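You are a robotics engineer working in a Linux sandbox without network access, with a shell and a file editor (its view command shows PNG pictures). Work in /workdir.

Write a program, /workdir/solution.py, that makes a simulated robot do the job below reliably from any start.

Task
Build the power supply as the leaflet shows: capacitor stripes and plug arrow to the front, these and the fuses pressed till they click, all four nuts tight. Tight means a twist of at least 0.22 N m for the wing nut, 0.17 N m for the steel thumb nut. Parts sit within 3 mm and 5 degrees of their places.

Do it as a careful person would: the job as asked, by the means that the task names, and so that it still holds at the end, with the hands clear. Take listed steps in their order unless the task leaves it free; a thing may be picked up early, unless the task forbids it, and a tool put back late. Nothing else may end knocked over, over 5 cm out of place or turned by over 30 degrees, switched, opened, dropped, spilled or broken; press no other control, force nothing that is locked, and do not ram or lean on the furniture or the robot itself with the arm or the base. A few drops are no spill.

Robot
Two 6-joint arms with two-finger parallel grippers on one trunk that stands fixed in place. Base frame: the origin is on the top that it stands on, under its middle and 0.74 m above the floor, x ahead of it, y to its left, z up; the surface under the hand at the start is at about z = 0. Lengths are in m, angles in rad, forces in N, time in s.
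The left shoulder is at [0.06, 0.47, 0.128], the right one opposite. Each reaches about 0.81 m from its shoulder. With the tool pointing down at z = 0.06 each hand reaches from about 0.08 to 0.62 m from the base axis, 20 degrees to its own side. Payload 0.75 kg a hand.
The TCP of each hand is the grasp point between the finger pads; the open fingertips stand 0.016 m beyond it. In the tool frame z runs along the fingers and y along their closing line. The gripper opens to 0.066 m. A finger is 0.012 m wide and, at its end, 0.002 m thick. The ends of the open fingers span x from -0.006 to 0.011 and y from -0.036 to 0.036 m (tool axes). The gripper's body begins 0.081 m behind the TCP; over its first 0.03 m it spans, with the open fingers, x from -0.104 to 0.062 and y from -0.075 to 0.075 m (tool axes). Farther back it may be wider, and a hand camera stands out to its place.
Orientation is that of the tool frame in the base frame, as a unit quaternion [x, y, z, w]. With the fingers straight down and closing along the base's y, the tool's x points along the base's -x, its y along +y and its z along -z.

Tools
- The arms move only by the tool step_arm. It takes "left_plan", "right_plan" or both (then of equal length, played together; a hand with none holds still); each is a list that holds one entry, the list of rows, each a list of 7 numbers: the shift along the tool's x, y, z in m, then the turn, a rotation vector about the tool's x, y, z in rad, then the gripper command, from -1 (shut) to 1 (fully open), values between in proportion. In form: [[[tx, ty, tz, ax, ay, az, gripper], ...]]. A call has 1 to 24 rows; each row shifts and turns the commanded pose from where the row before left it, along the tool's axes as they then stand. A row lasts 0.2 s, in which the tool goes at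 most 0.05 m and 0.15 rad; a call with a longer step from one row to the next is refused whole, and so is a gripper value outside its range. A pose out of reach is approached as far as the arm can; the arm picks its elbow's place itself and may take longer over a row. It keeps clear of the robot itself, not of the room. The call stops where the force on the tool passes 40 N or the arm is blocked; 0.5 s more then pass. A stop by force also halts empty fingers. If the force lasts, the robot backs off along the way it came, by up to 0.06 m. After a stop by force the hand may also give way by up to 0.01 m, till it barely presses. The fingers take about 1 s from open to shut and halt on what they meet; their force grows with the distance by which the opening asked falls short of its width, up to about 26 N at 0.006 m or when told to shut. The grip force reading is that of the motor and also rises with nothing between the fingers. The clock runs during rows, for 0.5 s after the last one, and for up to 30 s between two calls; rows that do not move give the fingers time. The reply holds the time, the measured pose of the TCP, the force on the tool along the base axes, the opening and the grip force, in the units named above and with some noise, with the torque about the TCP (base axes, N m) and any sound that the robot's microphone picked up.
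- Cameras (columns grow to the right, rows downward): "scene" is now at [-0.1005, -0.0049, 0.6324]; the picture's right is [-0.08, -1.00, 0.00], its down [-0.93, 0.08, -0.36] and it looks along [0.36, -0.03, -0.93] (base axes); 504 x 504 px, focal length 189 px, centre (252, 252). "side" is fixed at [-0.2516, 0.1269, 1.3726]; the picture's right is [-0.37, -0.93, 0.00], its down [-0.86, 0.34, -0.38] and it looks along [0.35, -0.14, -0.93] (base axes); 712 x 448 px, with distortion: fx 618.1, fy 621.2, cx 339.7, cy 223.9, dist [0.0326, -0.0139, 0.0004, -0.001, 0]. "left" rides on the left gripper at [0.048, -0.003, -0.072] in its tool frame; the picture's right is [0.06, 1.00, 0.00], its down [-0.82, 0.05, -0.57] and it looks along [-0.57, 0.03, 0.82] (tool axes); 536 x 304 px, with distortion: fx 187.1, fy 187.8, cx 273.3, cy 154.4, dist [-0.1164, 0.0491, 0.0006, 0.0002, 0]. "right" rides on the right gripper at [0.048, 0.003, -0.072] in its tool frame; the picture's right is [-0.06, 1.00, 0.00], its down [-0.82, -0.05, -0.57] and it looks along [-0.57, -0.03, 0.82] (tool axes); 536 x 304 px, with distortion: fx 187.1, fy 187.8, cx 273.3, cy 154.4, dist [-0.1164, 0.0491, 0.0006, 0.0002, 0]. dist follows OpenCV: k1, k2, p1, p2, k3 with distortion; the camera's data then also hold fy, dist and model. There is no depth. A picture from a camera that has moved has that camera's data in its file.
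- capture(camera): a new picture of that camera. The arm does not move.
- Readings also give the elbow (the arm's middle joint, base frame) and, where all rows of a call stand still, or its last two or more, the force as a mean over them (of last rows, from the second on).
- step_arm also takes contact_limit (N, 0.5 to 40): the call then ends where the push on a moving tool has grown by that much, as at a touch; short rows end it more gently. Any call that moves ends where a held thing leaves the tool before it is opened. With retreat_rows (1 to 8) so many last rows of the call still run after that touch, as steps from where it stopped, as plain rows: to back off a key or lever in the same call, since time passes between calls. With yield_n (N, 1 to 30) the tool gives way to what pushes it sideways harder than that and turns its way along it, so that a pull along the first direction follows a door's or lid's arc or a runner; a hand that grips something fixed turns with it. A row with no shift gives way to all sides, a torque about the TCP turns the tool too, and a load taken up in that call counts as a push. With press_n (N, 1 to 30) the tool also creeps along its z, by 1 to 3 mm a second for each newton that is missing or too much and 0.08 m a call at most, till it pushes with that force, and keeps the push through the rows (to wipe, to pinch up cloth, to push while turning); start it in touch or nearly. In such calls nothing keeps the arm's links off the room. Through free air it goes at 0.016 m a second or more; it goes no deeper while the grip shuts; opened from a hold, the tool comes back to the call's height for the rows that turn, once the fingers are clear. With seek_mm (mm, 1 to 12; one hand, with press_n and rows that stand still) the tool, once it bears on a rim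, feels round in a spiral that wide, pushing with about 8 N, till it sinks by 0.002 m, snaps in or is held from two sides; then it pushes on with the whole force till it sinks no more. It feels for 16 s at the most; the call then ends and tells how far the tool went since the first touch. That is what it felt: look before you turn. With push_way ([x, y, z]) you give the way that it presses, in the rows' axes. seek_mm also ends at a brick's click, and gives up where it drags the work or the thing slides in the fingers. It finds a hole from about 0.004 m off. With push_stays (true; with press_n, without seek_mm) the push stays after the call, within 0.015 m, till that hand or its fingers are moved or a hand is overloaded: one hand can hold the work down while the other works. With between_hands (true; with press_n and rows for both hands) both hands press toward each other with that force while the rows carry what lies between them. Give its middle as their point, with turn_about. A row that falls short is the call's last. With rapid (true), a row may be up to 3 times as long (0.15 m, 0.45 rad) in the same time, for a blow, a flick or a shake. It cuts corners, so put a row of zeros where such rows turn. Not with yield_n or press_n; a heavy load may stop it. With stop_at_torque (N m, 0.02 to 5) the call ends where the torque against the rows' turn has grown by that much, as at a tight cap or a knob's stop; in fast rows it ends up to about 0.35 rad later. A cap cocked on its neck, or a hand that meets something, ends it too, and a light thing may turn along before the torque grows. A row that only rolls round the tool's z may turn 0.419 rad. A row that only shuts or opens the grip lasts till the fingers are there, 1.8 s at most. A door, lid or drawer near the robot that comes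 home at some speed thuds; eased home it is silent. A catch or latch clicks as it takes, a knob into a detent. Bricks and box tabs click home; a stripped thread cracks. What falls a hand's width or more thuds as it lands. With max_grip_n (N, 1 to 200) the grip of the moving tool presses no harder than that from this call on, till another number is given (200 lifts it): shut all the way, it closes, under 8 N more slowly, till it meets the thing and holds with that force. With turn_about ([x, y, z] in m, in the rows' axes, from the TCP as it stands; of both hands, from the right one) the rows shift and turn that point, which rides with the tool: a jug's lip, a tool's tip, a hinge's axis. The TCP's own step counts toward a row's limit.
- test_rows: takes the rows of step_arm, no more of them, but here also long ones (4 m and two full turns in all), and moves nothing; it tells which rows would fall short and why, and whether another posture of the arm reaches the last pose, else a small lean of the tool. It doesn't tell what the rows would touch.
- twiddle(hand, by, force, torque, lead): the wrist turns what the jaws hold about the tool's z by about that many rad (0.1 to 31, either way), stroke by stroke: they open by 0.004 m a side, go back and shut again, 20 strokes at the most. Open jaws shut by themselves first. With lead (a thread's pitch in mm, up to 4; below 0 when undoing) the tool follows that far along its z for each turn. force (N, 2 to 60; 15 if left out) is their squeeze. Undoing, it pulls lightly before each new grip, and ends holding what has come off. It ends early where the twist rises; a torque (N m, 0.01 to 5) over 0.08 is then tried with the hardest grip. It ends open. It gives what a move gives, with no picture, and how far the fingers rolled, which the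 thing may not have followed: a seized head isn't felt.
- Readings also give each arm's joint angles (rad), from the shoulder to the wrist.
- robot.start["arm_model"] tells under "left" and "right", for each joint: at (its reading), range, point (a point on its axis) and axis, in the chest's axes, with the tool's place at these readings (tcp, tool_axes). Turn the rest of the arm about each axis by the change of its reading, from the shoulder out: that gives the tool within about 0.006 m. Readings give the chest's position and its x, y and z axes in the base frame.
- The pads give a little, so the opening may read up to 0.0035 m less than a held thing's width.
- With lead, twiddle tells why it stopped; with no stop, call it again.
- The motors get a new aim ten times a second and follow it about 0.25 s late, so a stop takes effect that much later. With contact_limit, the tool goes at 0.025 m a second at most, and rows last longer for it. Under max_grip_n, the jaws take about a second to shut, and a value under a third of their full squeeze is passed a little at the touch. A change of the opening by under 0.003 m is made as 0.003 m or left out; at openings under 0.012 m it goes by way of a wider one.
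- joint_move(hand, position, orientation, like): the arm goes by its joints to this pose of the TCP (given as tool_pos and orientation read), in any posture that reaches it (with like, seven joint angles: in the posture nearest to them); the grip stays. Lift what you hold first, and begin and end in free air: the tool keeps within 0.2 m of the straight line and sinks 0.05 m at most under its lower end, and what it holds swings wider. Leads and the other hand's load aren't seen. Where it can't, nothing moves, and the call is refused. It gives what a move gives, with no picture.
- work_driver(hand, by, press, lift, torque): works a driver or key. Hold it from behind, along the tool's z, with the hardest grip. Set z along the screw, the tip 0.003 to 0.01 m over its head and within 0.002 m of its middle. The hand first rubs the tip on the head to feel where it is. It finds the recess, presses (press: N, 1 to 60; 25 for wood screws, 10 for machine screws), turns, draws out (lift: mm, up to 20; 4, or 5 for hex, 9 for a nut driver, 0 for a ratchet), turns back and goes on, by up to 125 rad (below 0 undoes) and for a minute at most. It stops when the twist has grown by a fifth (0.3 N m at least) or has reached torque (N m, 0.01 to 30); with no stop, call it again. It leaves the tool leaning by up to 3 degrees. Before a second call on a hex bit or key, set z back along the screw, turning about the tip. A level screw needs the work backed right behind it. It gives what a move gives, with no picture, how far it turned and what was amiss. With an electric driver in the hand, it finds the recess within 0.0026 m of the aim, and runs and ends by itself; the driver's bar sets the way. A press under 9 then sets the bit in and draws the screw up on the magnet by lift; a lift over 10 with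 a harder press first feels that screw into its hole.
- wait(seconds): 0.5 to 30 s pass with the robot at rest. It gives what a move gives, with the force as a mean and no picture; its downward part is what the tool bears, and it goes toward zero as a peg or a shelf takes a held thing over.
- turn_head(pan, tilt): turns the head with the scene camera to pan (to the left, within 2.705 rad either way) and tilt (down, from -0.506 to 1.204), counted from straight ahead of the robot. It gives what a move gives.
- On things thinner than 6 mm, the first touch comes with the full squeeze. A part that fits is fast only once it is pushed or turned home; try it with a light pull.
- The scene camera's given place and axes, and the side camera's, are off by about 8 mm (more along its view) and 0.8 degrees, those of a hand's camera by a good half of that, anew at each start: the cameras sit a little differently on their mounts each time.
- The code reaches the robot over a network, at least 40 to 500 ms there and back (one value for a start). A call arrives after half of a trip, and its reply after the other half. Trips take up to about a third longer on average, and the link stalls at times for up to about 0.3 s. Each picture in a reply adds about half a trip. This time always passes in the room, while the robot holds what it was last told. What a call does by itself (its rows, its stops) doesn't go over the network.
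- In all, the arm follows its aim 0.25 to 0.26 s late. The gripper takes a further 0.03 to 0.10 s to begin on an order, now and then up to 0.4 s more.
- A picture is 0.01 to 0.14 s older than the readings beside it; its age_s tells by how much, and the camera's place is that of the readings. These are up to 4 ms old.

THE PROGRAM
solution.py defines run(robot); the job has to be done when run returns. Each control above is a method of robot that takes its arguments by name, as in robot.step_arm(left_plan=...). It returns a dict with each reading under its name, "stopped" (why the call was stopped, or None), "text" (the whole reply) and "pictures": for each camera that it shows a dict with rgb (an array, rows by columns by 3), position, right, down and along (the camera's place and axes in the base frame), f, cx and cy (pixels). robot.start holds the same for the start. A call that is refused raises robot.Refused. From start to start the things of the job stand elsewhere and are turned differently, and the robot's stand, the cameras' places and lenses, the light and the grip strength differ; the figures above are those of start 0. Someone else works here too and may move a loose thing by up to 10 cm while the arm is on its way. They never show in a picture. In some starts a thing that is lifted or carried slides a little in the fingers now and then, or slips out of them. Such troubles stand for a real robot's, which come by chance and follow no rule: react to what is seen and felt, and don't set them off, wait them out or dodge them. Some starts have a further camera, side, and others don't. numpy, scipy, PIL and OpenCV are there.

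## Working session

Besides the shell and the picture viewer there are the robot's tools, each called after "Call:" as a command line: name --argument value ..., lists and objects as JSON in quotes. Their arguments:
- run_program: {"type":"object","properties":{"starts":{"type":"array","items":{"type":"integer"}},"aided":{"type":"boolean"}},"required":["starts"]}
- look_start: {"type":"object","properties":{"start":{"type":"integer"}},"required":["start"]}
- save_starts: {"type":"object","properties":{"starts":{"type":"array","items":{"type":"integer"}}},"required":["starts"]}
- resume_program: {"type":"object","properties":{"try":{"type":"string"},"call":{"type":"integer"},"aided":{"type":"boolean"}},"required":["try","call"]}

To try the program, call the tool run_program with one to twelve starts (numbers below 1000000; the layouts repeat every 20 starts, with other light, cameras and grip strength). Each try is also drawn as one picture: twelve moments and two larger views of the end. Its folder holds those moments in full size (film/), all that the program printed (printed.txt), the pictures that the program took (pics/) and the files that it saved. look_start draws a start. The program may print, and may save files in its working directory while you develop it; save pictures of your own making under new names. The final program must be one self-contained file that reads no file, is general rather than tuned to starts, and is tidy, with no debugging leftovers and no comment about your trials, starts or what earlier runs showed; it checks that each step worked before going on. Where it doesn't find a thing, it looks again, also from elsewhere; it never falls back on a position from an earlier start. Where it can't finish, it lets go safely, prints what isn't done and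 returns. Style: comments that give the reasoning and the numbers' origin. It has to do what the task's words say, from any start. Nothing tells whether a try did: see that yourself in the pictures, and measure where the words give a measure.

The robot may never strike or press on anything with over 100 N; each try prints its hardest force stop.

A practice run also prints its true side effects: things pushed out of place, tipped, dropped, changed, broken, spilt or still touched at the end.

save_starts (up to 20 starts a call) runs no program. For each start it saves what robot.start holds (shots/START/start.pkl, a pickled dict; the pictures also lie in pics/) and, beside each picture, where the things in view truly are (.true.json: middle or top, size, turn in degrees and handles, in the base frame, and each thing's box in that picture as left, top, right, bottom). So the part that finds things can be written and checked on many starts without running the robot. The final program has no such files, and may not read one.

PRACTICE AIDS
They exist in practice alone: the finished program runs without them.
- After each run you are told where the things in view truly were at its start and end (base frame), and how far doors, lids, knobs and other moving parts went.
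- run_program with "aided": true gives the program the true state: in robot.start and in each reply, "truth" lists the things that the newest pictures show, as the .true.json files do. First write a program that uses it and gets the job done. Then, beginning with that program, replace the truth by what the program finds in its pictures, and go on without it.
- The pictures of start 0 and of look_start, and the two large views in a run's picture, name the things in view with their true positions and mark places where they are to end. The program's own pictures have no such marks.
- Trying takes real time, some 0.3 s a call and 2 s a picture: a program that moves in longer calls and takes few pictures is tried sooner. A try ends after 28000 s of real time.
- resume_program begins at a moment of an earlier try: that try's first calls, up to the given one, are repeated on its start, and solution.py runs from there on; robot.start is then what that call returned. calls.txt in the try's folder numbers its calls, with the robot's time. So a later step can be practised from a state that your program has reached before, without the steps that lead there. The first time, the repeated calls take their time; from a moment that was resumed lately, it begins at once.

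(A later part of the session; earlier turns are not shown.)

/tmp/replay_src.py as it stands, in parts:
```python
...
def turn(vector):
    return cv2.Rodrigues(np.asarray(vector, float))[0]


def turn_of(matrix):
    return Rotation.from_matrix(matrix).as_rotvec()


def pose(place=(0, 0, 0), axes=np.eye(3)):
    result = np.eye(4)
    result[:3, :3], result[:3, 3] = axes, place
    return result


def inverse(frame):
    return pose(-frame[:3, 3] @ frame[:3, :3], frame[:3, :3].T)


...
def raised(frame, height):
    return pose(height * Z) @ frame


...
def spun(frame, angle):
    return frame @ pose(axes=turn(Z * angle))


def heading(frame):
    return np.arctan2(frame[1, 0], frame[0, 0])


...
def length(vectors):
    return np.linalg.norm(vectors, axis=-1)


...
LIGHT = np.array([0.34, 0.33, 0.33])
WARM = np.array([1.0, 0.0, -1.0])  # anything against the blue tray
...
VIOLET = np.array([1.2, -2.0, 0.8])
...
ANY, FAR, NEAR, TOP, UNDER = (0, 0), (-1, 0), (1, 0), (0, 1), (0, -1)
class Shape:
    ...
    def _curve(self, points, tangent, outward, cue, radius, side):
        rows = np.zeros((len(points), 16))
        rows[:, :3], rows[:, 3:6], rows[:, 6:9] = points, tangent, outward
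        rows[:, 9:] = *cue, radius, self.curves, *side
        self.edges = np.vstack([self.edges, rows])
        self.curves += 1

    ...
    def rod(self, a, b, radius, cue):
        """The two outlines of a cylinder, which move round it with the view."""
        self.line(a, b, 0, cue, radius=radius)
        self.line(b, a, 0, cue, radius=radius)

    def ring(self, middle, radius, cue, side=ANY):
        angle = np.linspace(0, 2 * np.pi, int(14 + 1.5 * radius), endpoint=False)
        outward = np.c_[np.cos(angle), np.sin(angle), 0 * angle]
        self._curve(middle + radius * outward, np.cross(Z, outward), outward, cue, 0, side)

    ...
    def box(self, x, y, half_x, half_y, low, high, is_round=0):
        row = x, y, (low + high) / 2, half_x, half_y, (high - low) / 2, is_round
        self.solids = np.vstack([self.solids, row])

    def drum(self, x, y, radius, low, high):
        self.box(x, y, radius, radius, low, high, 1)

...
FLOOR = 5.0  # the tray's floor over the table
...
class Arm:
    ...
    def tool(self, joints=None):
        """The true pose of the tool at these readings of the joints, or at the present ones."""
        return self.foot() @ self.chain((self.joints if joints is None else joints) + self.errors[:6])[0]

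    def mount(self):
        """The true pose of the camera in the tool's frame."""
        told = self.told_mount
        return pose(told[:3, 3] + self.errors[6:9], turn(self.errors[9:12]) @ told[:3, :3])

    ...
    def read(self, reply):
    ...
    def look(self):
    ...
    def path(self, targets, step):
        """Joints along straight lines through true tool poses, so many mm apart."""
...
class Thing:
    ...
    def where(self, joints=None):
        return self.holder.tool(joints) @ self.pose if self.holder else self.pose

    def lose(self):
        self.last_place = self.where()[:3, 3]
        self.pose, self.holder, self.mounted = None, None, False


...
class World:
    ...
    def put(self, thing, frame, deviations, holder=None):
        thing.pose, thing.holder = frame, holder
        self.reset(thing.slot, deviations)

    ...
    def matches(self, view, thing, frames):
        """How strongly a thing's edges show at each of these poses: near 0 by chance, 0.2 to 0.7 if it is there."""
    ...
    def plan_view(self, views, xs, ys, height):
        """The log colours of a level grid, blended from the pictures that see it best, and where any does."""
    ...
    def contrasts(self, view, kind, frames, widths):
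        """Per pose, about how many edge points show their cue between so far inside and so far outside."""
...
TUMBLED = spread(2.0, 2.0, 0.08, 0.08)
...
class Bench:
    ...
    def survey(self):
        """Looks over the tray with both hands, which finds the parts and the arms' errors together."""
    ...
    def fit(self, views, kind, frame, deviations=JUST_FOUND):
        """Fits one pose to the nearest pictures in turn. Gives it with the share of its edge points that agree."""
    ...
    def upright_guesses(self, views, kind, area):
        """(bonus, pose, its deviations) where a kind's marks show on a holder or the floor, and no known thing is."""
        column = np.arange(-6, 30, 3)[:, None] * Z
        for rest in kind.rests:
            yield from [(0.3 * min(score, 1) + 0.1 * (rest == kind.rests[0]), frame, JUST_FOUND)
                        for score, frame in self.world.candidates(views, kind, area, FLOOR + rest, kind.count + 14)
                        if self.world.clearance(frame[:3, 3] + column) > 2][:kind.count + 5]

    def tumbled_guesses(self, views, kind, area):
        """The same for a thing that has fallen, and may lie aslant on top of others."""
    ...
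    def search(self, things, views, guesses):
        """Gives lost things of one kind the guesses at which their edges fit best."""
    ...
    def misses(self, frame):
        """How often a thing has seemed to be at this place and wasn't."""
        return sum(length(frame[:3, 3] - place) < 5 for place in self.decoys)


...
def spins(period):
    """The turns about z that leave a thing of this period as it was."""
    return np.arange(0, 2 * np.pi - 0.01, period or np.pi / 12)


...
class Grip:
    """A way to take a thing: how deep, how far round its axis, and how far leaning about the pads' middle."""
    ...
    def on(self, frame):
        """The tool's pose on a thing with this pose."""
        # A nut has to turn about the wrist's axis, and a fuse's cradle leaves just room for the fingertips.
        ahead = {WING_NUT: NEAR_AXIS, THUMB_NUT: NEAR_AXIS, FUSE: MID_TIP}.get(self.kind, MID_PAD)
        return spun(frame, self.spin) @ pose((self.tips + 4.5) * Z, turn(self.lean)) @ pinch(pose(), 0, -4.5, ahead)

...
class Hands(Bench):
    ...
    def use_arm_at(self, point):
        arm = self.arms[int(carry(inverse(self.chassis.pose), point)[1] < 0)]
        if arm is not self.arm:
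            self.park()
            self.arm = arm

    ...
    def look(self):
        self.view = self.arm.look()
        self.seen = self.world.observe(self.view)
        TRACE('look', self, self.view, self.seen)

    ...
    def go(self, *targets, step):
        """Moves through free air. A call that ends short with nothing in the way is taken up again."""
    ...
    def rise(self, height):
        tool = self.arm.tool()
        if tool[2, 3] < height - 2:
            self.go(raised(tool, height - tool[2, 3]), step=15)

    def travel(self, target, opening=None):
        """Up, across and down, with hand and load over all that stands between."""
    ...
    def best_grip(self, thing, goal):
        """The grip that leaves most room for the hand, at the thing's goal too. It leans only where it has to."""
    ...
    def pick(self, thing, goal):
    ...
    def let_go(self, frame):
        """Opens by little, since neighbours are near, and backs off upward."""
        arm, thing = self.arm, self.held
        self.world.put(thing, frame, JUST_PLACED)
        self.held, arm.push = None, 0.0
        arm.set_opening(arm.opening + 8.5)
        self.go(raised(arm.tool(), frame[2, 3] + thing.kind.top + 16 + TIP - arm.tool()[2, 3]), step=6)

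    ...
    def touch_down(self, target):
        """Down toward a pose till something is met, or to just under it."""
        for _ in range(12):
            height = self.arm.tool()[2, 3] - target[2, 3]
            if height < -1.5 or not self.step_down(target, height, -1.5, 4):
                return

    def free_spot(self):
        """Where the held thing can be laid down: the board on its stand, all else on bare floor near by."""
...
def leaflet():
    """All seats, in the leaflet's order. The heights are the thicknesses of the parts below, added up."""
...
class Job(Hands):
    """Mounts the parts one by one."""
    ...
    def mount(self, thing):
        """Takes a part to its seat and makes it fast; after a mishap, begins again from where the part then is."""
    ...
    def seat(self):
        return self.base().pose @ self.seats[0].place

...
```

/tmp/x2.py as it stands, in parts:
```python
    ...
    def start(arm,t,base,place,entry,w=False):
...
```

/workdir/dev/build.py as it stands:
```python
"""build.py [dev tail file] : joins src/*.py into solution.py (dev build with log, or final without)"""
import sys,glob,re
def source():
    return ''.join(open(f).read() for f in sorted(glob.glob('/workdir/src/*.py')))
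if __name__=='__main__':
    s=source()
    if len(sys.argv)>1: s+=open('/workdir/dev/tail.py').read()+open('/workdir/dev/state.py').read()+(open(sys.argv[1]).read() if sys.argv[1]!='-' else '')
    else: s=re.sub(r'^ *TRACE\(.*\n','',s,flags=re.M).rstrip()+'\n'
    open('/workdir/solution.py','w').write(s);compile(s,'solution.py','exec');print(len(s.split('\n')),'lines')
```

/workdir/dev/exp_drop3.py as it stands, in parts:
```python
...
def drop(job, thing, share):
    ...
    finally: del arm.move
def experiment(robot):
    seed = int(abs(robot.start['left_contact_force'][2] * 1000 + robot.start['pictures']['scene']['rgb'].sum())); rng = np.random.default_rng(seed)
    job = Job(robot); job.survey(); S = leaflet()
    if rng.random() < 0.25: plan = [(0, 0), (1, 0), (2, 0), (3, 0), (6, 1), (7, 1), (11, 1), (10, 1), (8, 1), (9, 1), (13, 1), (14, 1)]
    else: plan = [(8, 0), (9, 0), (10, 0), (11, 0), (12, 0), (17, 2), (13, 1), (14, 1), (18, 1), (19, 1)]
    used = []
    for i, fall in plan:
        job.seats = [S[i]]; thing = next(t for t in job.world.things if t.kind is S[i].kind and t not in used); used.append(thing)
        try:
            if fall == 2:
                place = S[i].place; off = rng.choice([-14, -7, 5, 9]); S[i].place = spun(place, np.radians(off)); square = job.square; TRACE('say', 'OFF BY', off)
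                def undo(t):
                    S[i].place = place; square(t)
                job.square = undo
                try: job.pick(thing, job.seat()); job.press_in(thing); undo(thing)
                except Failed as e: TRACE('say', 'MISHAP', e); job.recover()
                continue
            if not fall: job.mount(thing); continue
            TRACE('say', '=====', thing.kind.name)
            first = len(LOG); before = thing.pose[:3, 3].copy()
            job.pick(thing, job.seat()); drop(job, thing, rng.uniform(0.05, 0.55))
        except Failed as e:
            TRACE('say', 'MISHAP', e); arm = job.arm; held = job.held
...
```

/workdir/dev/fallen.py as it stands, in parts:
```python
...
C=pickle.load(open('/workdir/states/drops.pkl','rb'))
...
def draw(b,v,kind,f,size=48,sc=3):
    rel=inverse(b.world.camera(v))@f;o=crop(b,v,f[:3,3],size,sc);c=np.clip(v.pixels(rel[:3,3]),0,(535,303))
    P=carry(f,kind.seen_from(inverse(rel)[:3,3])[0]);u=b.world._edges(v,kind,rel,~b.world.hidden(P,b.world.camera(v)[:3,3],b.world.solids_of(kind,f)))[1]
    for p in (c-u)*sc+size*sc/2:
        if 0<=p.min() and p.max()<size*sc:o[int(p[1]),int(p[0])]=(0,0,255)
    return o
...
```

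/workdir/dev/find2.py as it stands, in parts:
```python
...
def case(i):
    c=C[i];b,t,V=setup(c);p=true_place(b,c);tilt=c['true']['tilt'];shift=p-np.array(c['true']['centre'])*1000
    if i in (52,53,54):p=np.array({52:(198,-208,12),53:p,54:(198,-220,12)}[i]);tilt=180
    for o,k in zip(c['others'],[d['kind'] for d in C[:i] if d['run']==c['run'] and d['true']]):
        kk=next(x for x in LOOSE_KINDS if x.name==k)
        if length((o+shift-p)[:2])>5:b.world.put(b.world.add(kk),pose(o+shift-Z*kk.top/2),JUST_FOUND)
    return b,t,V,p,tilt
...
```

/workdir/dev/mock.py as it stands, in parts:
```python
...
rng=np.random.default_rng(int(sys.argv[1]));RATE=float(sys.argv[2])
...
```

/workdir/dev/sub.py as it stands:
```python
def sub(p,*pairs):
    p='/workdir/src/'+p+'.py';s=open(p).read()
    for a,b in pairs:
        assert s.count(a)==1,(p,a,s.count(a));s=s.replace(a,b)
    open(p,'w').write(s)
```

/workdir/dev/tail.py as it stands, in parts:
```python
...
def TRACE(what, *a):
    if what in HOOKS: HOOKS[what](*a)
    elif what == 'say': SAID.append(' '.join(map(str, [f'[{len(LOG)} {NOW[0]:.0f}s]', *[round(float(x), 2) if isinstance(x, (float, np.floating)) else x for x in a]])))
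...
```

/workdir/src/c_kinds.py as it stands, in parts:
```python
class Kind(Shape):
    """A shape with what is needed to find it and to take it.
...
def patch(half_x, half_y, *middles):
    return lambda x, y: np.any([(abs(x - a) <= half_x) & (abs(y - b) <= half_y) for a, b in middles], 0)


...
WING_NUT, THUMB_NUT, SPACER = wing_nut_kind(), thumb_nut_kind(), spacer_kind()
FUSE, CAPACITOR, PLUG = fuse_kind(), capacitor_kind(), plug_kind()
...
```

View /tmp/o.png

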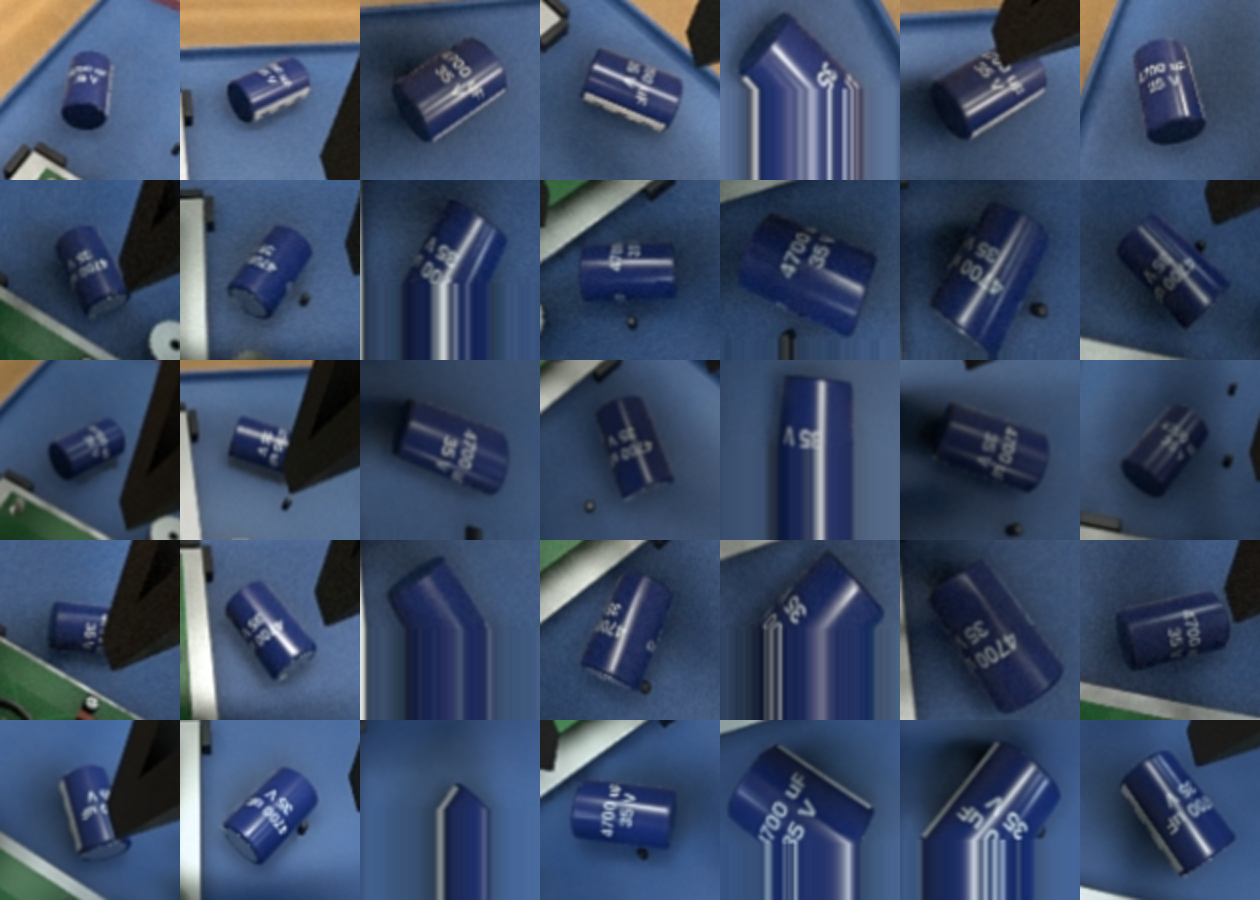

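```bash
cd /workdir && export OMP_NUM_THREADS=1 OPENBLAS_NUM_THREADS=1 && cp -r src keep/src_anyattitude && for f in b_shape c_kinds f_world g_bench; do cp keep/src_023/$f.py src/; done && cp -r src keep/src_024 && python3 - <<'E'
import sys;sys.path.insert(0,'dev')
from sub import sub
sub('b_shape',("YELLOW = np.array([-0.2, 1.0, -0.8])\n","YELLOW = np.array([-0.2, 1.0, -0.8])\nVIOLET = np.array([0.6, -1.4, 0.4])\n"),
('''    def frame(self, middle''','''    def arc(self, middle, radius, outward, cue, side=ANY):
        """The top third of a circle about x or, with a radius below 0, its bottom third."""
        angle = np.linspace(-1, 1, 7)
        spokes = np.c_[0 * angle, np.sin(angle), np.cos(angle)]
        self._curve(middle + radius * spokes, np.cross(X, spokes), outward, cue, 0, side)

    def frame(self, middle'''))
sub('c_kinds',
('''CHASSIS, BOARD, TRANSFORMER =''','''def flipped_nut_kind():
    kind = Kind("thumb nut", 1, [0], 12, 0, 24, 2.5, 11, THUMB_NUT.marks)
    kind.ring(14 * Z, 2.52, -LIGHT)
    kind.ring(9.7 * Z, 11.6, WARM)
    kind.drum(0, 0, 5.5, 9.7, 14)
    kind.drum(0, 0, 11.6, 0, 9.7)
    return kind


def lying_kind(upright, radius, cue, contrast, mirrors, hub=0.0):
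    """A round part on its side, with its top toward +x. Ends of bare metal mirror the tray, and so don't show."""
    half, axis = upright.face / 2, radius * Z
    body = patch(half - hub / 2 - 1, radius - 2, (hub / 2, 0))
    around = [patch(half, 1.5, (0, sign * (radius + 3))) for sign in (1, -1)]
    around += [patch(1.5, radius, (sign * (half + 3), 0)) for sign in (1, -1)]
    kind = Kind(upright.name, 1, [0], np.hypot(half, radius), 2 * np.pi, upright.width, radius - 4.5, radius,
                [(cue, body, region, contrast) for region in around])
    for end, x in ((1, half), (-1, hub - half)):
        kind.arc(axis + x * X, radius, end * X, cue, ANY if end in mirrors else FAR)
        if end not in mirrors:
            kind.arc(axis + x * X, -radius, end * X, cue, NEAR)
    if hub:
        kind.arc(axis - half * X, 5.5, -X, cue)
    kind.rod(axis + (hub - half + 1) * X, axis + (half - 1) * X, radius, cue)
    kind.box(0, 0, half, 0.2 * radius, 0, 2 * radius)
    kind.box(0, 0, half, 0.85 * radius, 0.6 * radius, 1.4 * radius)
    return kind


CHASSIS, BOARD, TRANSFORMER ='''),
('''# The most telling kinds''','''# Only these parts tip over when they fall. Each way to lie leads to another by a quarter turn back about y.
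NUT_ON_EDGE = lying_kind(THUMB_NUT, 11.4, WARM, 0.7, (1, -1), 4.3)
RIGHTED = {flipped_nut_kind(): NUT_ON_EDGE, NUT_ON_EDGE: THUMB_NUT, lying_kind(SPACER, 6.5, WARM, 0.7, ()): SPACER,
           lying_kind(CAPACITOR, 12.4, VIOLET, 0.25, (1,)): CAPACITOR}
# The most telling kinds'''))
E
sed -i 's/kind.box(0, 0, half, 0.2 \* radius, 0, 2 \* radius)/kind.box(hub \/ 2, 0, half - hub \/ 2, 0.2 * radius, 0, 2 * radius)/; s/kind.box(0, 0, half, 0.85 \* radius/kind.box(hub \/ 2, 0, half - hub \/ 2, 0.85 * radius/' src/c_kinds.py
cat > dev/find1.py <<'E'
import sys;sys.path.insert(0,'/workdir/dev')
from find2 import *
ims=[]
for i in map(int,sys.argv[2:]):
    b,t,V,p,tilt=case(i);V4=V[:4];t0=time.time();out=[];best=None
    for n,K in enumerate([t.kind]+[k for k in RIGHTED if k.name==t.kind.name]):
      for bonus,f,d in b.upright_guesses(V4,K,t.last_place[:2]+120*sq):
       for sp in ((0,np.pi) if n and K.period else (0,)):
        g,share=b.fit(V4,K,spun(f,sp),d);m=np.mean([b.world.matches(v,type('T',(),dict(kind=K)),[g])[0] for v in V4])
        hit=length(f[:2,3]-p[:2])<10
        if hit or share>.35:out.append(f"{'*' if hit else ' '}k{n} b{bonus:.2f} sh{share:.2f} m{m:.2f}"+(f" {(g[:2,3]-p[:2]).round()} h{np.degrees(heading(g)):.0f}" if hit and share>.4 else ''))
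        if hit and n and (best is None or share>best[0]):best=share,K,g
    if best and tilt>5:ims+=[draw(b,v,*best[1:],*((72,2) if t.kind is CAPACITOR else (48,3))) for v in V[:5]]
    print(i,K.name[:3],'t',tilt,f'z{p[2]:.0f}',' |'.join(out),f'{time.time()-t0:.0f}s',flush=True)
while len(ims)%10:ims.append(ims[0]*0)
if ims:cv2.imwrite(f'/tmp/o_{sys.argv[1]}.png',np.vstack([np.hstack(ims[i:i+10]) for i in range(0,len(ims),10)]))
E
(timeout 570 python3 dev/find1.py a 10 23 24 52 53 54 58 59 42 43 1 11 > /tmp/a.txt 2>&1 &); timeout 570 python3 dev/find1.py b 21 30 31 33 65 66 6 9 2 14 44 56 60 > /tmp/b.txt 2>&1; wait; sleep 5; cat /tmp/a.txt /tmp/b.txt
```

```text
10 thu t 31 z14 *k0 b0.36 sh0.45 m0.24 [-0. -4.] h0 |*k1 b0.33 sh0.36 m0.21 |*k2 b0.22 sh0.18 m0.09 |*k2 b0.22 sh0.17 m0.08 1s
23 thu t 90 z16 *k2 b0.31 sh0.78 m0.26 [ 0. -1.] h30 |*k2 b0.31 sh0.69 m0.24 [4. 2.] h-150 1s
24 thu t 180 z12 *k0 b0.33 sh0.78 m0.29 [-0.  1.] h-0 |*k1 b0.34 sh0.95 m0.41 [0. 0.] h-0 1s
52 thu t 180 z12 *k0 b0.38 sh0.38 m0.23 |*k1 b0.39 sh0.90 m0.41 [0. 1.] h-0 |*k2 b0.23 sh0.25 m0.12 |*k2 b0.23 sh0.21 m0.12 1s
53 thu t 180 z12  k0 b0.40 sh0.43 m0.22 |*k0 b0.34 sh0.66 m0.33 [ 2. -1.] h0 | k1 b0.40 sh0.85 m0.28 |*k1 b0.34 sh0.80 m0.39 [ 1. -1.] h0 | k2 b0.25 sh0.43 m0.11 |*k2 b0.21 sh0.00 m0.06 |*k2 b0.21 sh0.13 m0.08 1s
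54 thu t 180 z12 *k0 b0.38 sh0.33 m0.21 |*k1 b0.39 sh0.82 m0.42 [0. 1.] h0 |*k2 b0.21 sh0.28 m0.12 |*k2 b0.21 sh0.11 m0.11 1s
58 thu t 180 z12 *k0 b0.37 sh0.46 m0.37 [-3.  0.] h0 |*k1 b0.38 sh0.86 m0.42 [-2.  0.] h0 |*k2 b0.21 sh0.30 m0.17 |*k2 b0.21 sh0.17 m0.15 1s
59 thu t 180 z12 *k0 b0.40 sh0.41 m0.26 [-3.  2.] h0 |*k1 b0.40 sh0.86 m0.38 [-3.  1.] h-0 |*k2 b0.23 sh0.16 m0.10 |*k2 b0.23 sh0.16 m0.10 1s
42 thu t 0 z12 *k0 b0.35 sh0.97 m0.45 [ 2. -1.] h-0 |*k1 b0.33 sh0.23 m0.25 1s
43 thu t 0 z12 *k0 b0.37 sh0.94 m0.59 [ 2. -0.] h-0 |*k1 b0.36 sh0.74 m0.35 [ 3. -0.] h0 | k2 b0.23 sh0.50 m-0.00 | k2 b0.23 sh0.40 m0.02 1s
1 thu t 0 z12 *k0 b0.34 sh0.97 m0.42 [ 2. -0.] h-0 |*k1 b0.32 sh0.66 m0.35 [ 2. -0.] h0 1s
11 thu t 0 z12 *k0 b0.40 sh0.97 m0.54 [-0. -0.] h0 |*k1 b0.40 sh0.75 m0.35 [-0.  1.] h0 |*k2 b0.24 sh0.16 m0.15 |*k2 b0.24 sh0.34 m0.19 1s
21 spa t 90 z11 *k1 b0.34 sh0.83 m0.30 [1. 0.] h90 |*k1 b0.34 sh0.84 m0.30 [1. 0.] h-90 1s
30 spa t 90 z11 *k1 b0.33 sh0.85 m0.47 [-0. -0.] h-106 |*k1 b0.33 sh0.85 m0.47 [-0. -0.] h74 1s
31 spa t 90 z11 *k1 b0.28 sh0.14 m0.07 |*k1 b0.28 sh0.54 m0.28 [ 0. -1.] h117 1s
33 spa t 90 z11 *k1 b0.34 sh0.85 m0.35 [-0. -1.] h-124 |*k1 b0.34 sh0.85 m0.35 [-0. -1.] h56 1s
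65 spa t 90 z11 *k1 b0.34 sh0.84 m0.30 [ 1. -0.] h90 |*k1 b0.34 sh0.84 m0.30 [ 1. -0.] h-90 1s
66 spa t 90 z11 *k1 b0.30 sh0.74 m0.41 [ 1. -1.] h-101 |*k1 b0.30 sh0.72 m0.40 [ 1. -1.] h78 1s
6 spa t 0 z12 *k0 b0.40 sh0.91 m0.54 [ 0. -0.] h0 |*k1 b0.36 sh0.52 m0.21 [ 1. -0.] h-37 |*k1 b0.36 sh0.48 m0.22 [ 1. -0.] h145 1s
9 spa t 0 z12 *k0 b0.40 sh0.93 m0.52 [ 0. -0.] h0 |*k1 b0.36 sh0.36 m0.18 |*k1 b0.36 sh0.25 m0.18 1s
2 cap t 90 z18  1s
14 cap t 90 z18 *k1 b0.23 sh0.00 m-0.00 |*k1 b0.23 sh0.00 m-0.02 1s
44 cap t 90 z18  k0 b0.34 sh0.47 m0.07 |*k1 b0.27 sh0.69 m0.31 [ 2. -0.] h-116 |*k1 b0.27 sh0.57 m0.31 [2. 0.] h65 1s
56 cap t 90 z17  1s
60 cap t 90 z18 *k0 b0.22 sh0.00 m0.01 1s
```

```bash
cd /workdir && export OMP_NUM_THREADS=1 OPENBLAS_NUM_THREADS=1 && cat > /tmp/t.py <<'E'
import sys;sys.path.insert(0,'/workdir/dev')
from find2 import *
for i in (2,14,44,56,60):
    b,t,V,p,tilt=case(i);K=[k for k in RIGHTED if k.name=='capacitor'][0]
    F=np.array([pose((p[0]+x,p[1]+y,FLOOR),turn(Z*a)) for a in np.arange(72)*np.pi/36 for x in np.arange(-3,3.1,1) for y in np.arange(-3,3.1,1)])
    S=sum(b.world.contrasts(v,K,F,0.8) for v in V);f=F[S.argmax()]
    xs,ys=np.arange(-40,41)+f[0,3],np.arange(-40,41)+f[1,3];col,cov=b.world.plan_view(V[:4],xs,ys,FLOOR+12.4);x,y=np.meshgrid(np.arange(-40,41),np.arange(-40,41),indexing='ij');a=heading(f);u,v=x*np.cos(a)+y*np.sin(a),y*np.cos(a)-x*np.sin(a)
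    print(i,C[i]['true']['yaw'],round(np.degrees(a)),[(col[m[1](u,v)].mean(0)-col[m[2](u,v)].mean(0)).round(2) for m in K.marks],[round(b.fit(V[:4],K,spun(f,s))[1],2) for s in (0,np.pi)])
E
python3 /tmp/t.py
```

```text
2 24.0 -65 [array([-0.1 , -0.21, -0.14], dtype=float32), array([ 0.04, -0.03,  0.08], dtype=float32), array([-0.06, -0.12, -0.1 ], dtype=float32), array([0.15, 0.03, 0.07], dtype=float32)] [np.float64(0.64), np.float64(0.45)]
14 -129.0 140 [array([ 0.08, -0.01,  0.11], dtype=float32), array([-0.04, -0.04,  0.14], dtype=float32), array([-0.02, -0.04,  0.12], dtype=float32), array([0.11, 0.08, 0.18], dtype=float32)] [np.float64(0.68), np.float64(0.65)]
44 -26.0 -115 [array([-0.22, -0.26, -0.13], dtype=float32), array([-0.07, -0.15, -0.03], dtype=float32), array([-0.13, -0.2 , -0.13], dtype=float32), array([-0.15, -0.17, -0.06], dtype=float32)] [np.float64(0.71), np.float64(0.58)]
56 -64.0 -155 [array([-0.04, -0.09,  0.06], dtype=float32), array([-0.04, -0.09,  0.07], dtype=float32), array([-0.02, -0.1 ,  0.02], dtype=float32), array([0.08, 0.04, 0.17], dtype=float32)] [np.float64(0.75), np.float64(0.57)]
60 -137.0 -50 [array([-0.1 , -0.06,  0.16], dtype=float32), array([-0.02, -0.08,  0.04], dtype=float32), array([ 0.04, -0.01,  0.09], dtype=float32), array([-0.03, -0.04,  0.09], dtype=float32)] [np.float64(0.54), np.float64(0.71)]
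```

```bash
cd /workdir && export OMP_NUM_THREADS=1 OPENBLAS_NUM_THREADS=1 && for v in "0.8, -2.0, 1.2" "0.7, -2.0, 1.0" "0.6, -2.0, 0.9"; do sed -i "s/^VIOLET = .*/VIOLET = np.array([$v])/" src/b_shape.py; sed -i 's/VIOLET, 0.25/VIOLET, 0.2/' src/c_kinds.py; echo $v; python3 dev/find1.py b 2 14 44 56 60; done
```

```text
0.8, -2.0, 1.2
2 cap t 90 z18 *k1 b0.26 sh0.57 m0.31 [1. 0.] h-66 |*k1 b0.26 sh0.56 m0.32 [1. 1.] h114 1s
14 cap t 90 z18 *k1 b0.36 sh0.68 m0.27 [-1. -0.] h-39 |*k1 b0.36 sh0.71 m0.25 [-1. -0.] h142 1s
44 cap t 90 z18  k0 b0.34 sh0.47 m0.07 |*k1 b0.32 sh0.66 m0.32 [ 2. -0.] h-116 |*k1 b0.32 sh0.62 m0.31 [2. 0.] h65 1s
56 cap t 90 z17 *k1 b0.40 sh0.66 m0.31 [-1.  0.] h-154 |*k1 b0.40 sh0.59 m0.23 [2. 1.] h27 1s
60 cap t 90 z18 *k0 b0.22 sh0.00 m0.01 |*k1 b0.34 sh0.54 m0.34 [-2.  0.] h-48 |*k1 b0.34 sh0.70 m0.29 [-3.  0.] h132 1s
0.7, -2.0, 1.0
2 cap t 90 z18  1s
14 cap t 90 z18 *k1 b0.34 sh0.00 m-0.00 |*k1 b0.34 sh0.00 m-0.02 1s
44 cap t 90 z18  k0 b0.34 sh0.47 m0.07 |*k1 b0.37 sh0.70 m0.31 [ 2. -0.] h-116 |*k1 b0.37 sh0.58 m0.31 [2. 0.] h65 1s
56 cap t 90 z17 *k1 b0.37 sh0.75 m0.31 [-0.  0.] h-153 |*k1 b0.37 sh0.59 m0.23 [1. 1.] h27 1s
60 cap t 90 z18 *k0 b0.22 sh0.00 m0.01 1s
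0.6, -2.0, 0.9
2 cap t 90 z18  1s
14 cap t 90 z18 *k1 b0.40 sh0.00 m-0.00 |*k1 b0.40 sh0.00 m-0.02 1s
44 cap t 90 z18  k0 b0.34 sh0.47 m0.07 |*k1 b0.40 sh0.71 m0.31 [ 2. -0.] h-116 |*k1 b0.40 sh0.58 m0.31 [2. 0.] h65 1s
56 cap t 90 z17  1s
60 cap t 90 z18 *k0 b0.22 sh0.00 m0.01 1s
```

```bash
cd /workdir && export OMP_NUM_THREADS=1 OPENBLAS_NUM_THREADS=1 && sed -i "s/^VIOLET = .*/VIOLET = np.array([0.8, -2.0, 1.2])/" src/b_shape.py && python3 - <<'E'
import sys;sys.path.insert(0,'dev')
from sub import sub
sub('c_kinds',
('''def lying_kind(upright, radius, cue, contrast, mirrors, hub=0.0):''','''def lying_kind(upright, radius, period, cue, contrast, mirrors=(), hub=0.0):'''),
('''np.hypot(half, radius), 2 * np.pi, upright.width''','''np.hypot(half, radius), period, upright.width'''),
('''NUT_ON_EDGE = lying_kind(THUMB_NUT, 11.4, WARM, 0.7, (1, -1), 4.3)
RIGHTED = {flipped_nut_kind(): NUT_ON_EDGE, NUT_ON_EDGE: THUMB_NUT, lying_kind(SPACER, 6.5, WARM, 0.7, ()): SPACER,
           lying_kind(CAPACITOR, 12.4, VIOLET, 0.2, (1,)): CAPACITOR}
''','''NUT_ON_EDGE = lying_kind(THUMB_NUT, 11.4, 2 * np.pi, WARM, 0.7, mirrors=(1, -1), hub=4.3)
RIGHTED = {flipped_nut_kind(): NUT_ON_EDGE,
           NUT_ON_EDGE: THUMB_NUT,
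           lying_kind(SPACER, 6.5, np.pi, WARM, 0.7): SPACER,
           lying_kind(CAPACITOR, 12.4, 2 * np.pi, VIOLET, 0.2, mirrors=(1,)): CAPACITOR}
'''))
sub('f_world',
('''        self.kind, self.slot = kind, slot
''','''        self.upright_kind, self.slot = kind, slot
        self.kind = kind  # another one while it lies tipped over
'''),
('''        self.pose, self.holder, self.mounted = None, None, False
''','''        self.kind, self.pose, self.holder, self.mounted = self.upright_kind, None, None, False
'''))
sub('g_bench',
('''        """(bonus, pose, its deviations) where a kind's marks show on a holder or the floor, and no known thing is."""''',
'''        """(kind, bonus, pose, deviations) where its marks show on a holder or the floor, and no known thing is."""'''),
('''yield from [(0.3 * min''','''yield from [(kind, 0.3 * min'''),
('''yield 0.3 * min(score, 1) - 0.1, frame, TUMBLED
''','''yield kind, 0.3 * min(score, 1) - 0.1, frame, TUMBLED

    def tipped_guesses(self, views, kind, area):
        """The same for a part that has tipped over. Its ends look much alike, so it is tried both ways round."""
        for tipped in (other for other in RIGHTED if other.name == kind.name):
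            for _, bonus, frame, deviations in self.upright_guesses(views, tipped, area):
                yield from [(tipped, bonus - 0.03, spun(frame, spin), deviations) for spin in (0, np.pi)]
'''),
('''        kind, found = things[0].kind, []
        for bonus, frame, deviations in guesses:''','''        found = []
        for kind, bonus, frame, deviations in guesses:'''),
('''self.misses(frame), frame, deviations))''','''self.misses(frame), frame, deviations, kind))'''),
('''                self.world.put(thing, *max(found, key=lambda entry: entry[0])[1:])
                found = [entry for entry in found if length(entry[1][:2, 3] - thing.pose[:2, 3]) > kind.radius]
''','''                _, frame, deviations, thing.kind = max(found, key=lambda entry: entry[0])
                self.world.put(thing, frame, deviations)
                found = [entry for entry in found if length(entry[1][:2, 3] - frame[:2, 3]) > thing.kind.radius]
'''))
sub('h_hands',
('''    """Points on the fingers, which widen and thicken toward their roots, and under the gripper's body."""
    points = [(x, y, -81) for x in (-100, -50, 0, 60) for y in (-75, 0, 75)]
''','''    """Points under the gripper's rail, bracket and camera, and on the fingers, which grow toward their roots."""
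    points = [(x, y, -81) for x in (-25, 0, 25) for y in range(-75, 76, 25)]
    for x, z in ((-104, -115), (-100, -92), (-75, -88), (-50, -84), (50, -68), (62, -80), (62, -105)):
        points += [(x, y, z) for y in (-22, 0, 22)]
'''),
('''EMPTY = 1.2''','''STOOP = 0.7  # rad; a lean by this, and one the other way by the rest of a right angle, leave 20 mm under the hand
EMPTY = 1.2'''),
('''                self.search([thing], views, [*self.upright_guesses(*where), *self.tumbled_guesses(*where)])
''','''                guesses = *self.upright_guesses(*where), *self.tumbled_guesses(*where), *self.tipped_guesses(*where)
                self.search([thing], views, guesses)
'''),
("""TRACE('say', 'FIND', thing.kind.name, spot,""","""TRACE('say', 'FIND', thing.kind.name, thing.kind in RIGHTED and ('TIPPED', thing.kind.top), spot,"""),
('''    def pick(self, thing, goal):
        self.use_arm_at(thing.pose[:3, 3])
        arm, kind, world = self.arm, thing.kind, self.world
        grip = self.best_grip(thing, goal)
''','''    def pick(self, thing, grip):
        arm, kind, world = self.arm, thing.kind, self.world
'''),
('''        side = np.sign(self.parking''','''        def ease(frame):
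            tools = [frame @ inverse(thing.pose)]
            if thing.kind in RIGHTED:  # it will be taken again, for its next quarter turn
                tools.append(Grip(thing.kind, thing.kind.tips, 0, STOOP * Y).on(frame))
            return merit(frame[:2, 3]) + sum(self.merit(tool, thing.kind.width + 10, [thing]) for tool in tools)

        side = np.sign(self.parking'''),
('''        return pose((*max(spots[:, :2], key=merit), FLOOR + thing.kind.rests[-1]))
''','''        spots = sorted(spots[:, :2], key=merit, reverse=True)[:80:10]
        return max((pose((*spot, FLOOR + thing.kind.rests[-1]), turn(Z * spin))
                    for spot in spots for spin in spins(np.pi / 6)), key=ease)

    def lay_down(self):
        target = self.free_spot() @ inverse(self.held.pose)
        self.go(raised(self.arm.tool(), 10), step=4)
        self.travel(raised(target, 25))
        self.touch_down(target)
        TRACE('say', '  laid', self.held.where()[:3, 3], turn_of(self.held.where()[:3, :3]) * 57.3, self.merit(target, 30, [self.held]), self.arm.joints, self.arm.force)

    def turn_up(self, thing):
        """Gives a tipped part a quarter turn: the hand takes it leaning one way, and lays it down leaning the other.

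        From where the leaning hand has no room, the part is only moved away.
        """
        def merit(grip):
            return self.merit(grip.on(thing.pose), grip.opening, [thing])

        kind = thing.kind
        grip = max((Grip(kind, kind.tips, spin, STOOP * Y) for spin in spins(kind.period)), key=merit)
        TRACE('say', 'TURN UP', merit(grip), grip.spin)
        if merit(grip) > 1.5:
            self.pick(thing, grip)
            thing.kind = RIGHTED[kind]
            thing.pose = thing.pose @ pose(kind.top / 2 * Z, turn(Y * np.pi / 2)) @ pose(-thing.kind.top / 2 * Z)
        else:
            self.pick(thing, self.best_grip(thing, thing.pose))
        self.lay_down()
        self.let_go(thing.where())
        thing.lose()
'''),
('''                target = self.free_spot() @ inverse(thing.pose)
                self.go(raised(arm.tool(), 10), step=4)
                self.travel(raised(target, 25))
                self.touch_down(target)
''','''                self.lay_down()
'''))
sub('i_job',
('''        for _ in range(6):
            if thing.pose is None''','''        for _ in range(8):
            if thing.pose is None'''),
('''                    self.pick(thing, self.seat())
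''','''                    self.use_arm_at(thing.pose[:3, 3])
                    if thing.kind in RIGHTED:
                        self.turn_up(thing)
                        continue
                    self.pick(thing, self.best_grip(thing, self.seat()))
'''))
E
cat dev/tail.py; cat dev/state.py; cat dev/mock.py | head -70
```

```text
# ======== development only ========
import pickle, traceback, time
np.set_printoptions(precision=2, suppress=True, linewidth=170)
LOG = []
HOOKS = {}
SAID = []
def TRACE(what, *a):
    if what in HOOKS: HOOKS[what](*a)
    elif what == 'say': SAID.append(' '.join(map(str, [f'[{len(LOG)} {NOW[0]:.0f}s]', *[round(float(x), 2) if isinstance(x, (float, np.floating)) else x for x in a]])))
NOW = [0]
class Logged:
    def __init__(s, robot): s.r = robot; s.start = robot.start; s.Refused = robot.Refused
    def __getstate__(s): return {}
    def __getattr__(s, name):
        if name.startswith('__') or name == 'r': raise AttributeError(name)
        def call(**k):
            o = getattr(s.r, name)(**k)
            e = dict(o); e['pictures'] = {c: {a: b for a, b in p.items() if a != 'rgb'} for c, p in o.get('pictures', {}).items()}
            LOG.append((name, k, e)); NOW[0] = o.get('time_s', NOW[0])
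            odd = [l for l in o['text'].split('\n') if not l.startswith(('time_s', 'left_', 'right_', 'left joints allow', 'right joints allow', 'chest', 'head', 'stops so far'))]
            if odd and name != 'capture': TRACE('say', '   >>', ' | '.join(odd)[:400])
            return o
        return call
_run = run
def run(robot):
    r = Logged(robot)
    try: globals().get('experiment', _run)(r)
    except Exception: SAID.append(traceback.format_exc()); print(SAID[-1][-300:])
    finally:
        if type(robot).__name__ != 'Fake':
            pickle.dump((robot.start, LOG), open('log.pkl', 'wb')); open('said.txt', 'w').write('\n'.join(SAID) + '\n')
    print('end', len(LOG), NOW[0], round(time.process_time()))
def snapshot(b):
    import copy
    arms = [{k: v for k, v in a.__dict__.items() if k not in ('robot', 'reply', 'view')} for a in b.arms]
    things = [{**t.__dict__, 'kind': t.kind.name, 'holder': t.holder and t.holder.hand} for t in b.world.things]
    return copy.deepcopy(dict(arms=arms, things=things, cov=b.world.cov, tray=b.tray, parking=[b.parking[a] for a in b.arms]))
def restore(b, d):
    kinds = {k.name: k for k in LOOSE_KINDS + [CHASSIS]}; hands = {a.hand: a for a in b.arms}
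    for a, e in zip(b.arms, d['arms']): a.__dict__.update(e); a.read(b.robot.start)
    b.world.things = []
    for e in d['things']:
        t = Thing(None, None); t.__dict__.update({**e, 'kind': kinds[e['kind']], 'holder': hands.get(e['holder'])}); b.world.things.append(t)
    b.chassis = b.world.things[0]; b.world.cov = d['cov']; b.tray = d['tray']; b.parking = dict(zip(b.arms, d['parking']))
"""mock.py SEED [trouble rate]: the job's logic on a crude stand-in for the robot (catches Python errors only)"""
import sys;sys.path.insert(0,'/workdir/dev')
from surv import *
rng=np.random.default_rng(int(sys.argv[1]));RATE=float(sys.argv[2])
START=pickle.load(open('/workdir/runs/013_start3/log.pkl','rb'))[0]
ERROR_SPREAD*=1e-3
class T:
    def __init__(s,k,q):s.kind=k;s.pose=pose(q[:3],turn(Z*np.radians(q[3] if len(q)>3 else 0)));s.turned=0;s.clicked=False
TH=[T(CHASSIS,(266,-15,14))]+[T(k,q) for k in LOOSE_KINDS for q in TRUE[k.name]]
def rest(t,p):
    for s in leaflet():
        f=(TH[0] if s.base is CHASSIS else TH[1]).pose@s.place
        if s.kind is t.kind and length(f[:2,3]-p[:2])<8:
            if length(f[:2,3]-p[:2])>2 and t.pose[2,3]>f[2,3]+s.entry-.5:return f[2,3]+s.entry
            return f[2,3]+(5.5*max(1-t.turned/38,0) if t.kind in TIGHT else PUSH_FITS[t.kind][0]*(not t.clicked) if t.kind in PUSH_FITS else 0)
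    return FLOOR+t.kind.rests[0 if any(length(p[:2]-q[:2])<4 for q in TRUE[t.kind.name]) else -1]
class Fake:
    start=START
    class Refused(Exception):pass
    def __init__(s):
        s.A={h:Arm(s,h) for h in('left','right')};s.o=dict(START);s.o['pictures']={};s.t=0
        for h,a in s.A.items():a.cmd=a.chain(a.aim)[0];a.cam=inverse(a.told)@View(START['pictures'][h]).told;a.held=None
    def step_arm(s,stop_at_torque=None,**k):
        (h,(rows,)),=k.items();h=h[:-5];a=s.A[h];o=dict(s.o);o['stopped']=None;tq=0.04;assert 0<len(rows)<=24
        for r in rows:
            r=np.array(r);roll=not r[:5].any();assert length(r[:3])<=.05 and length(r[3:6])<=(.419 if roll else .15) and abs(r[6])<=1
            s.t+=.2;a.cmd=nudged(a.cmd,np.r_[r[:3]*1000,r[3:6]]);q=a.solve(a.cmd,a.joints);sag,fr=a.lag(q);a.joints=np.clip(a.joints,q-sag-fr,q-sag+fr);assert abs(a.joints[5])<3.05
            F=a.tool();want=(r[6]+1)*33;near=[t for t in TH[1:] if length(t.pose[:2,3]-F[:2,3])<6 and F[2,3]-TIP<t.pose[2,3]+t.kind.top];near.sort(key=lambda t:-t.pose[2,3]);t=a.held;over=0
            if t and want>a.opening:t.pose[2,3]=rest(t,t.pose[:3,3]);a.held=None
            elif t:
                P=F@a.rel;over=rest(t,P[:3,3])-P[2,3];on=t.kind in TIGHT and abs(P[1,3])<130 and (over>-.1 or t.turned)
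                if on and roll:
                    t.turned=max(t.turned+r[5],0);tq+=max(t.turned-38,0)*.6
                    if stop_at_torque and tq>.16:o['stopped']='torque';a.cmd=F;break
                if t.turned:t.pose[2,3]=rest(t,t.pose[:3,3])
                else:t.pose=raised(P,max(over,0))
                if over<-8 and abs(P[1,3]+15)>150 and rng.random()<RATE/10:
                    if rng.random()<.5:a.opening-=2.5
                    else:t.pose[2,3]=rest(t,P[:3,3]);a.held=None;a.opening=0;o['stopped']='left';a.cmd=F;break
            elif near and want<near[0].kind.width<a.opening:a.held=near[0];a.rel=inverse(F)@near[0].pose;a.rel[1,3]=0;a.opening=near[0].kind.width-1.2
            elif near and a.opening<1:t=near[0];over=t.pose[2,3]+t.kind.top+TIP-F[2,3]
            if not a.held:a.opening=want
            if over>0:
                J=a.jacobian(a.joints,F[:3,3])[2];a.joints=a.joints+J/STIFFNESS*over/(J@(J/STIFFNESS))
                if a.held and not t.turned:t.pose=a.tool()@a.rel
                if t.kind in PUSH_FITS and over>6 and not t.clicked and rng.random()<.25-RATE*.6:t.clicked=True;o['heard']='snap'
        F=a.tool();s.t+=.9
        u={'time_s':s.t,h+'_tool_pos':F[:3,3]/1000,h+'_orientation':Rotation.from_matrix(F[:3,:3]).as_quat(),h+'_joint angles':np.insert(a.joints,2,0),h+'_grip_width':a.opening/1000,h+'_contact_force':[0,0,8 if over>0 else 0],h+'_torque':[0,0,tq+rng.normal()*.02]};s.o.update(u);o.update(u);o['text']='time_s';return o
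    def capture(s,camera):
        a=s.A[camera];F=a.tool()@a.cam;s.t+=.6
        return dict(text='',pictures={camera:{**START['pictures'][camera],'position':F[:3,3]/1000,'right':F[:3,0],'down':F[:3,1],'along':F[:3,2]}})
def nearest(kind,f):return min((t for t in TH if t.kind is kind),key=lambda t:length(t.pose[:3,3]-f[:3,3]))
def sight(w,view,kind,f,prior,solids):
    if length(w.camera(view)[:3,3]-f[:3,3])>200+2.5*kind.radius:return None
    t=nearest(kind,f)
    if kind.radius<30 and 25<length(view.arm.tool()[:3,3]-t.pose[:3,3])<75 and abs(f[1,3]+15)>150 and t.pose[2,3]<17 and rng.random()<RATE/5:t.pose[:2,3]+=(14,14);t.pose[2,3]=rest(t,t.pose[:3,3])
    d=carry(inverse(f),t.pose[:3,3]);I=np.diag([4,4,4,1,1,1e4*(kind is CHASSIS)])
    return Sight(np.linalg.solve(I+np.linalg.inv(prior),I@np.r_[d,0,0,wrapped(heading(t.pose)-heading(f))]),I,40*(length(d)<8+kind.radius/5),40)
World.sight=sight
World.matches=lambda w,v,t,F:np.array([.5*np.exp(-length(nearest(t.kind,f).pose[:3,3]-f[:3,3])**2/4) for f in F])
World.tumbled=lambda w,v,k,f:f
World.candidates=lambda w,views,kind,area,h,n,l=0:[(1,t.pose.copy()) for t in TH if t.kind is kind and abs(t.pose[2,3]-h)<2 and (t.pose[:2,3]>area.min(0)-2).all() and (t.pose[:2,3]<area.max(0)+2).all()]
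G['run'](Fake());open('/tmp/said.txt','w').write('\n'.join(SAID))
if 'Traceback' in ''.join(SAID):print([s for s in SAID if 'Traceback' in s][0][-1200:])
```

```bash
cd /workdir && export OMP_NUM_THREADS=1 OPENBLAS_NUM_THREADS=1 && sed -i "s/'kind': t.kind.name, 'holder'/'kind': t.kind.name, 'upright_kind': None, 'holder'/; s/'kind': kinds\[e\['kind'\]\], /'kind': kinds[e['kind']], 'upright_kind': kinds[e['kind']], /" dev/state.py && python3 - <<'E'
s=open('/workdir/dev/exp_drop3.py').read()
s=s[:s.index('def experiment')]+'''def experiment(robot):
    seed = int(abs(robot.start['left_contact_force'][2] * 1000 + robot.start['pictures']['scene']['rgb'].sum())); rng = np.random.default_rng(seed)
    job = Job(robot); job.survey(); S = leaflet(); used = []; turn_up = job.turn_up
    for i in (13, 14, 8, 17):
        job.seats = [S[i if i < 17 else 14]]; thing = next(t for t in job.world.things if t.kind is S[i].kind and t not in used); used.append(thing); n = [0, 0]
        def counted(t): n[1] += 1; turn_up(t)
        def fit(t):
            n[0] += 1
            if n[1] or n[0] > 3:
                TRACE('say', 'DONE', n); job.lay_down(); job.let_go(t.where()); job.rise(110); job.look()
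            else: drop(job, t, rng.uniform(0.02, 0.3))
        job.turn_up = counted; job.start_nut = job.press_in = job.slip_on = fit; job.screw_down = lambda t: None
        try: job.mount(thing)
        except Failed as e: TRACE('say', 'GAVE UP', e); return
'''
open('/workdir/dev/exp_tip.py','w').write(s)
E
python3 dev/mock.py 1 0.1 | tail -8; python3 dev/build.py dev/exp_tip.py
```

```text
Trying again: the hand was left
Trying again: the hand was left
The power supply is built.
end 691 1158.9000000000617 18
2017 lines
```

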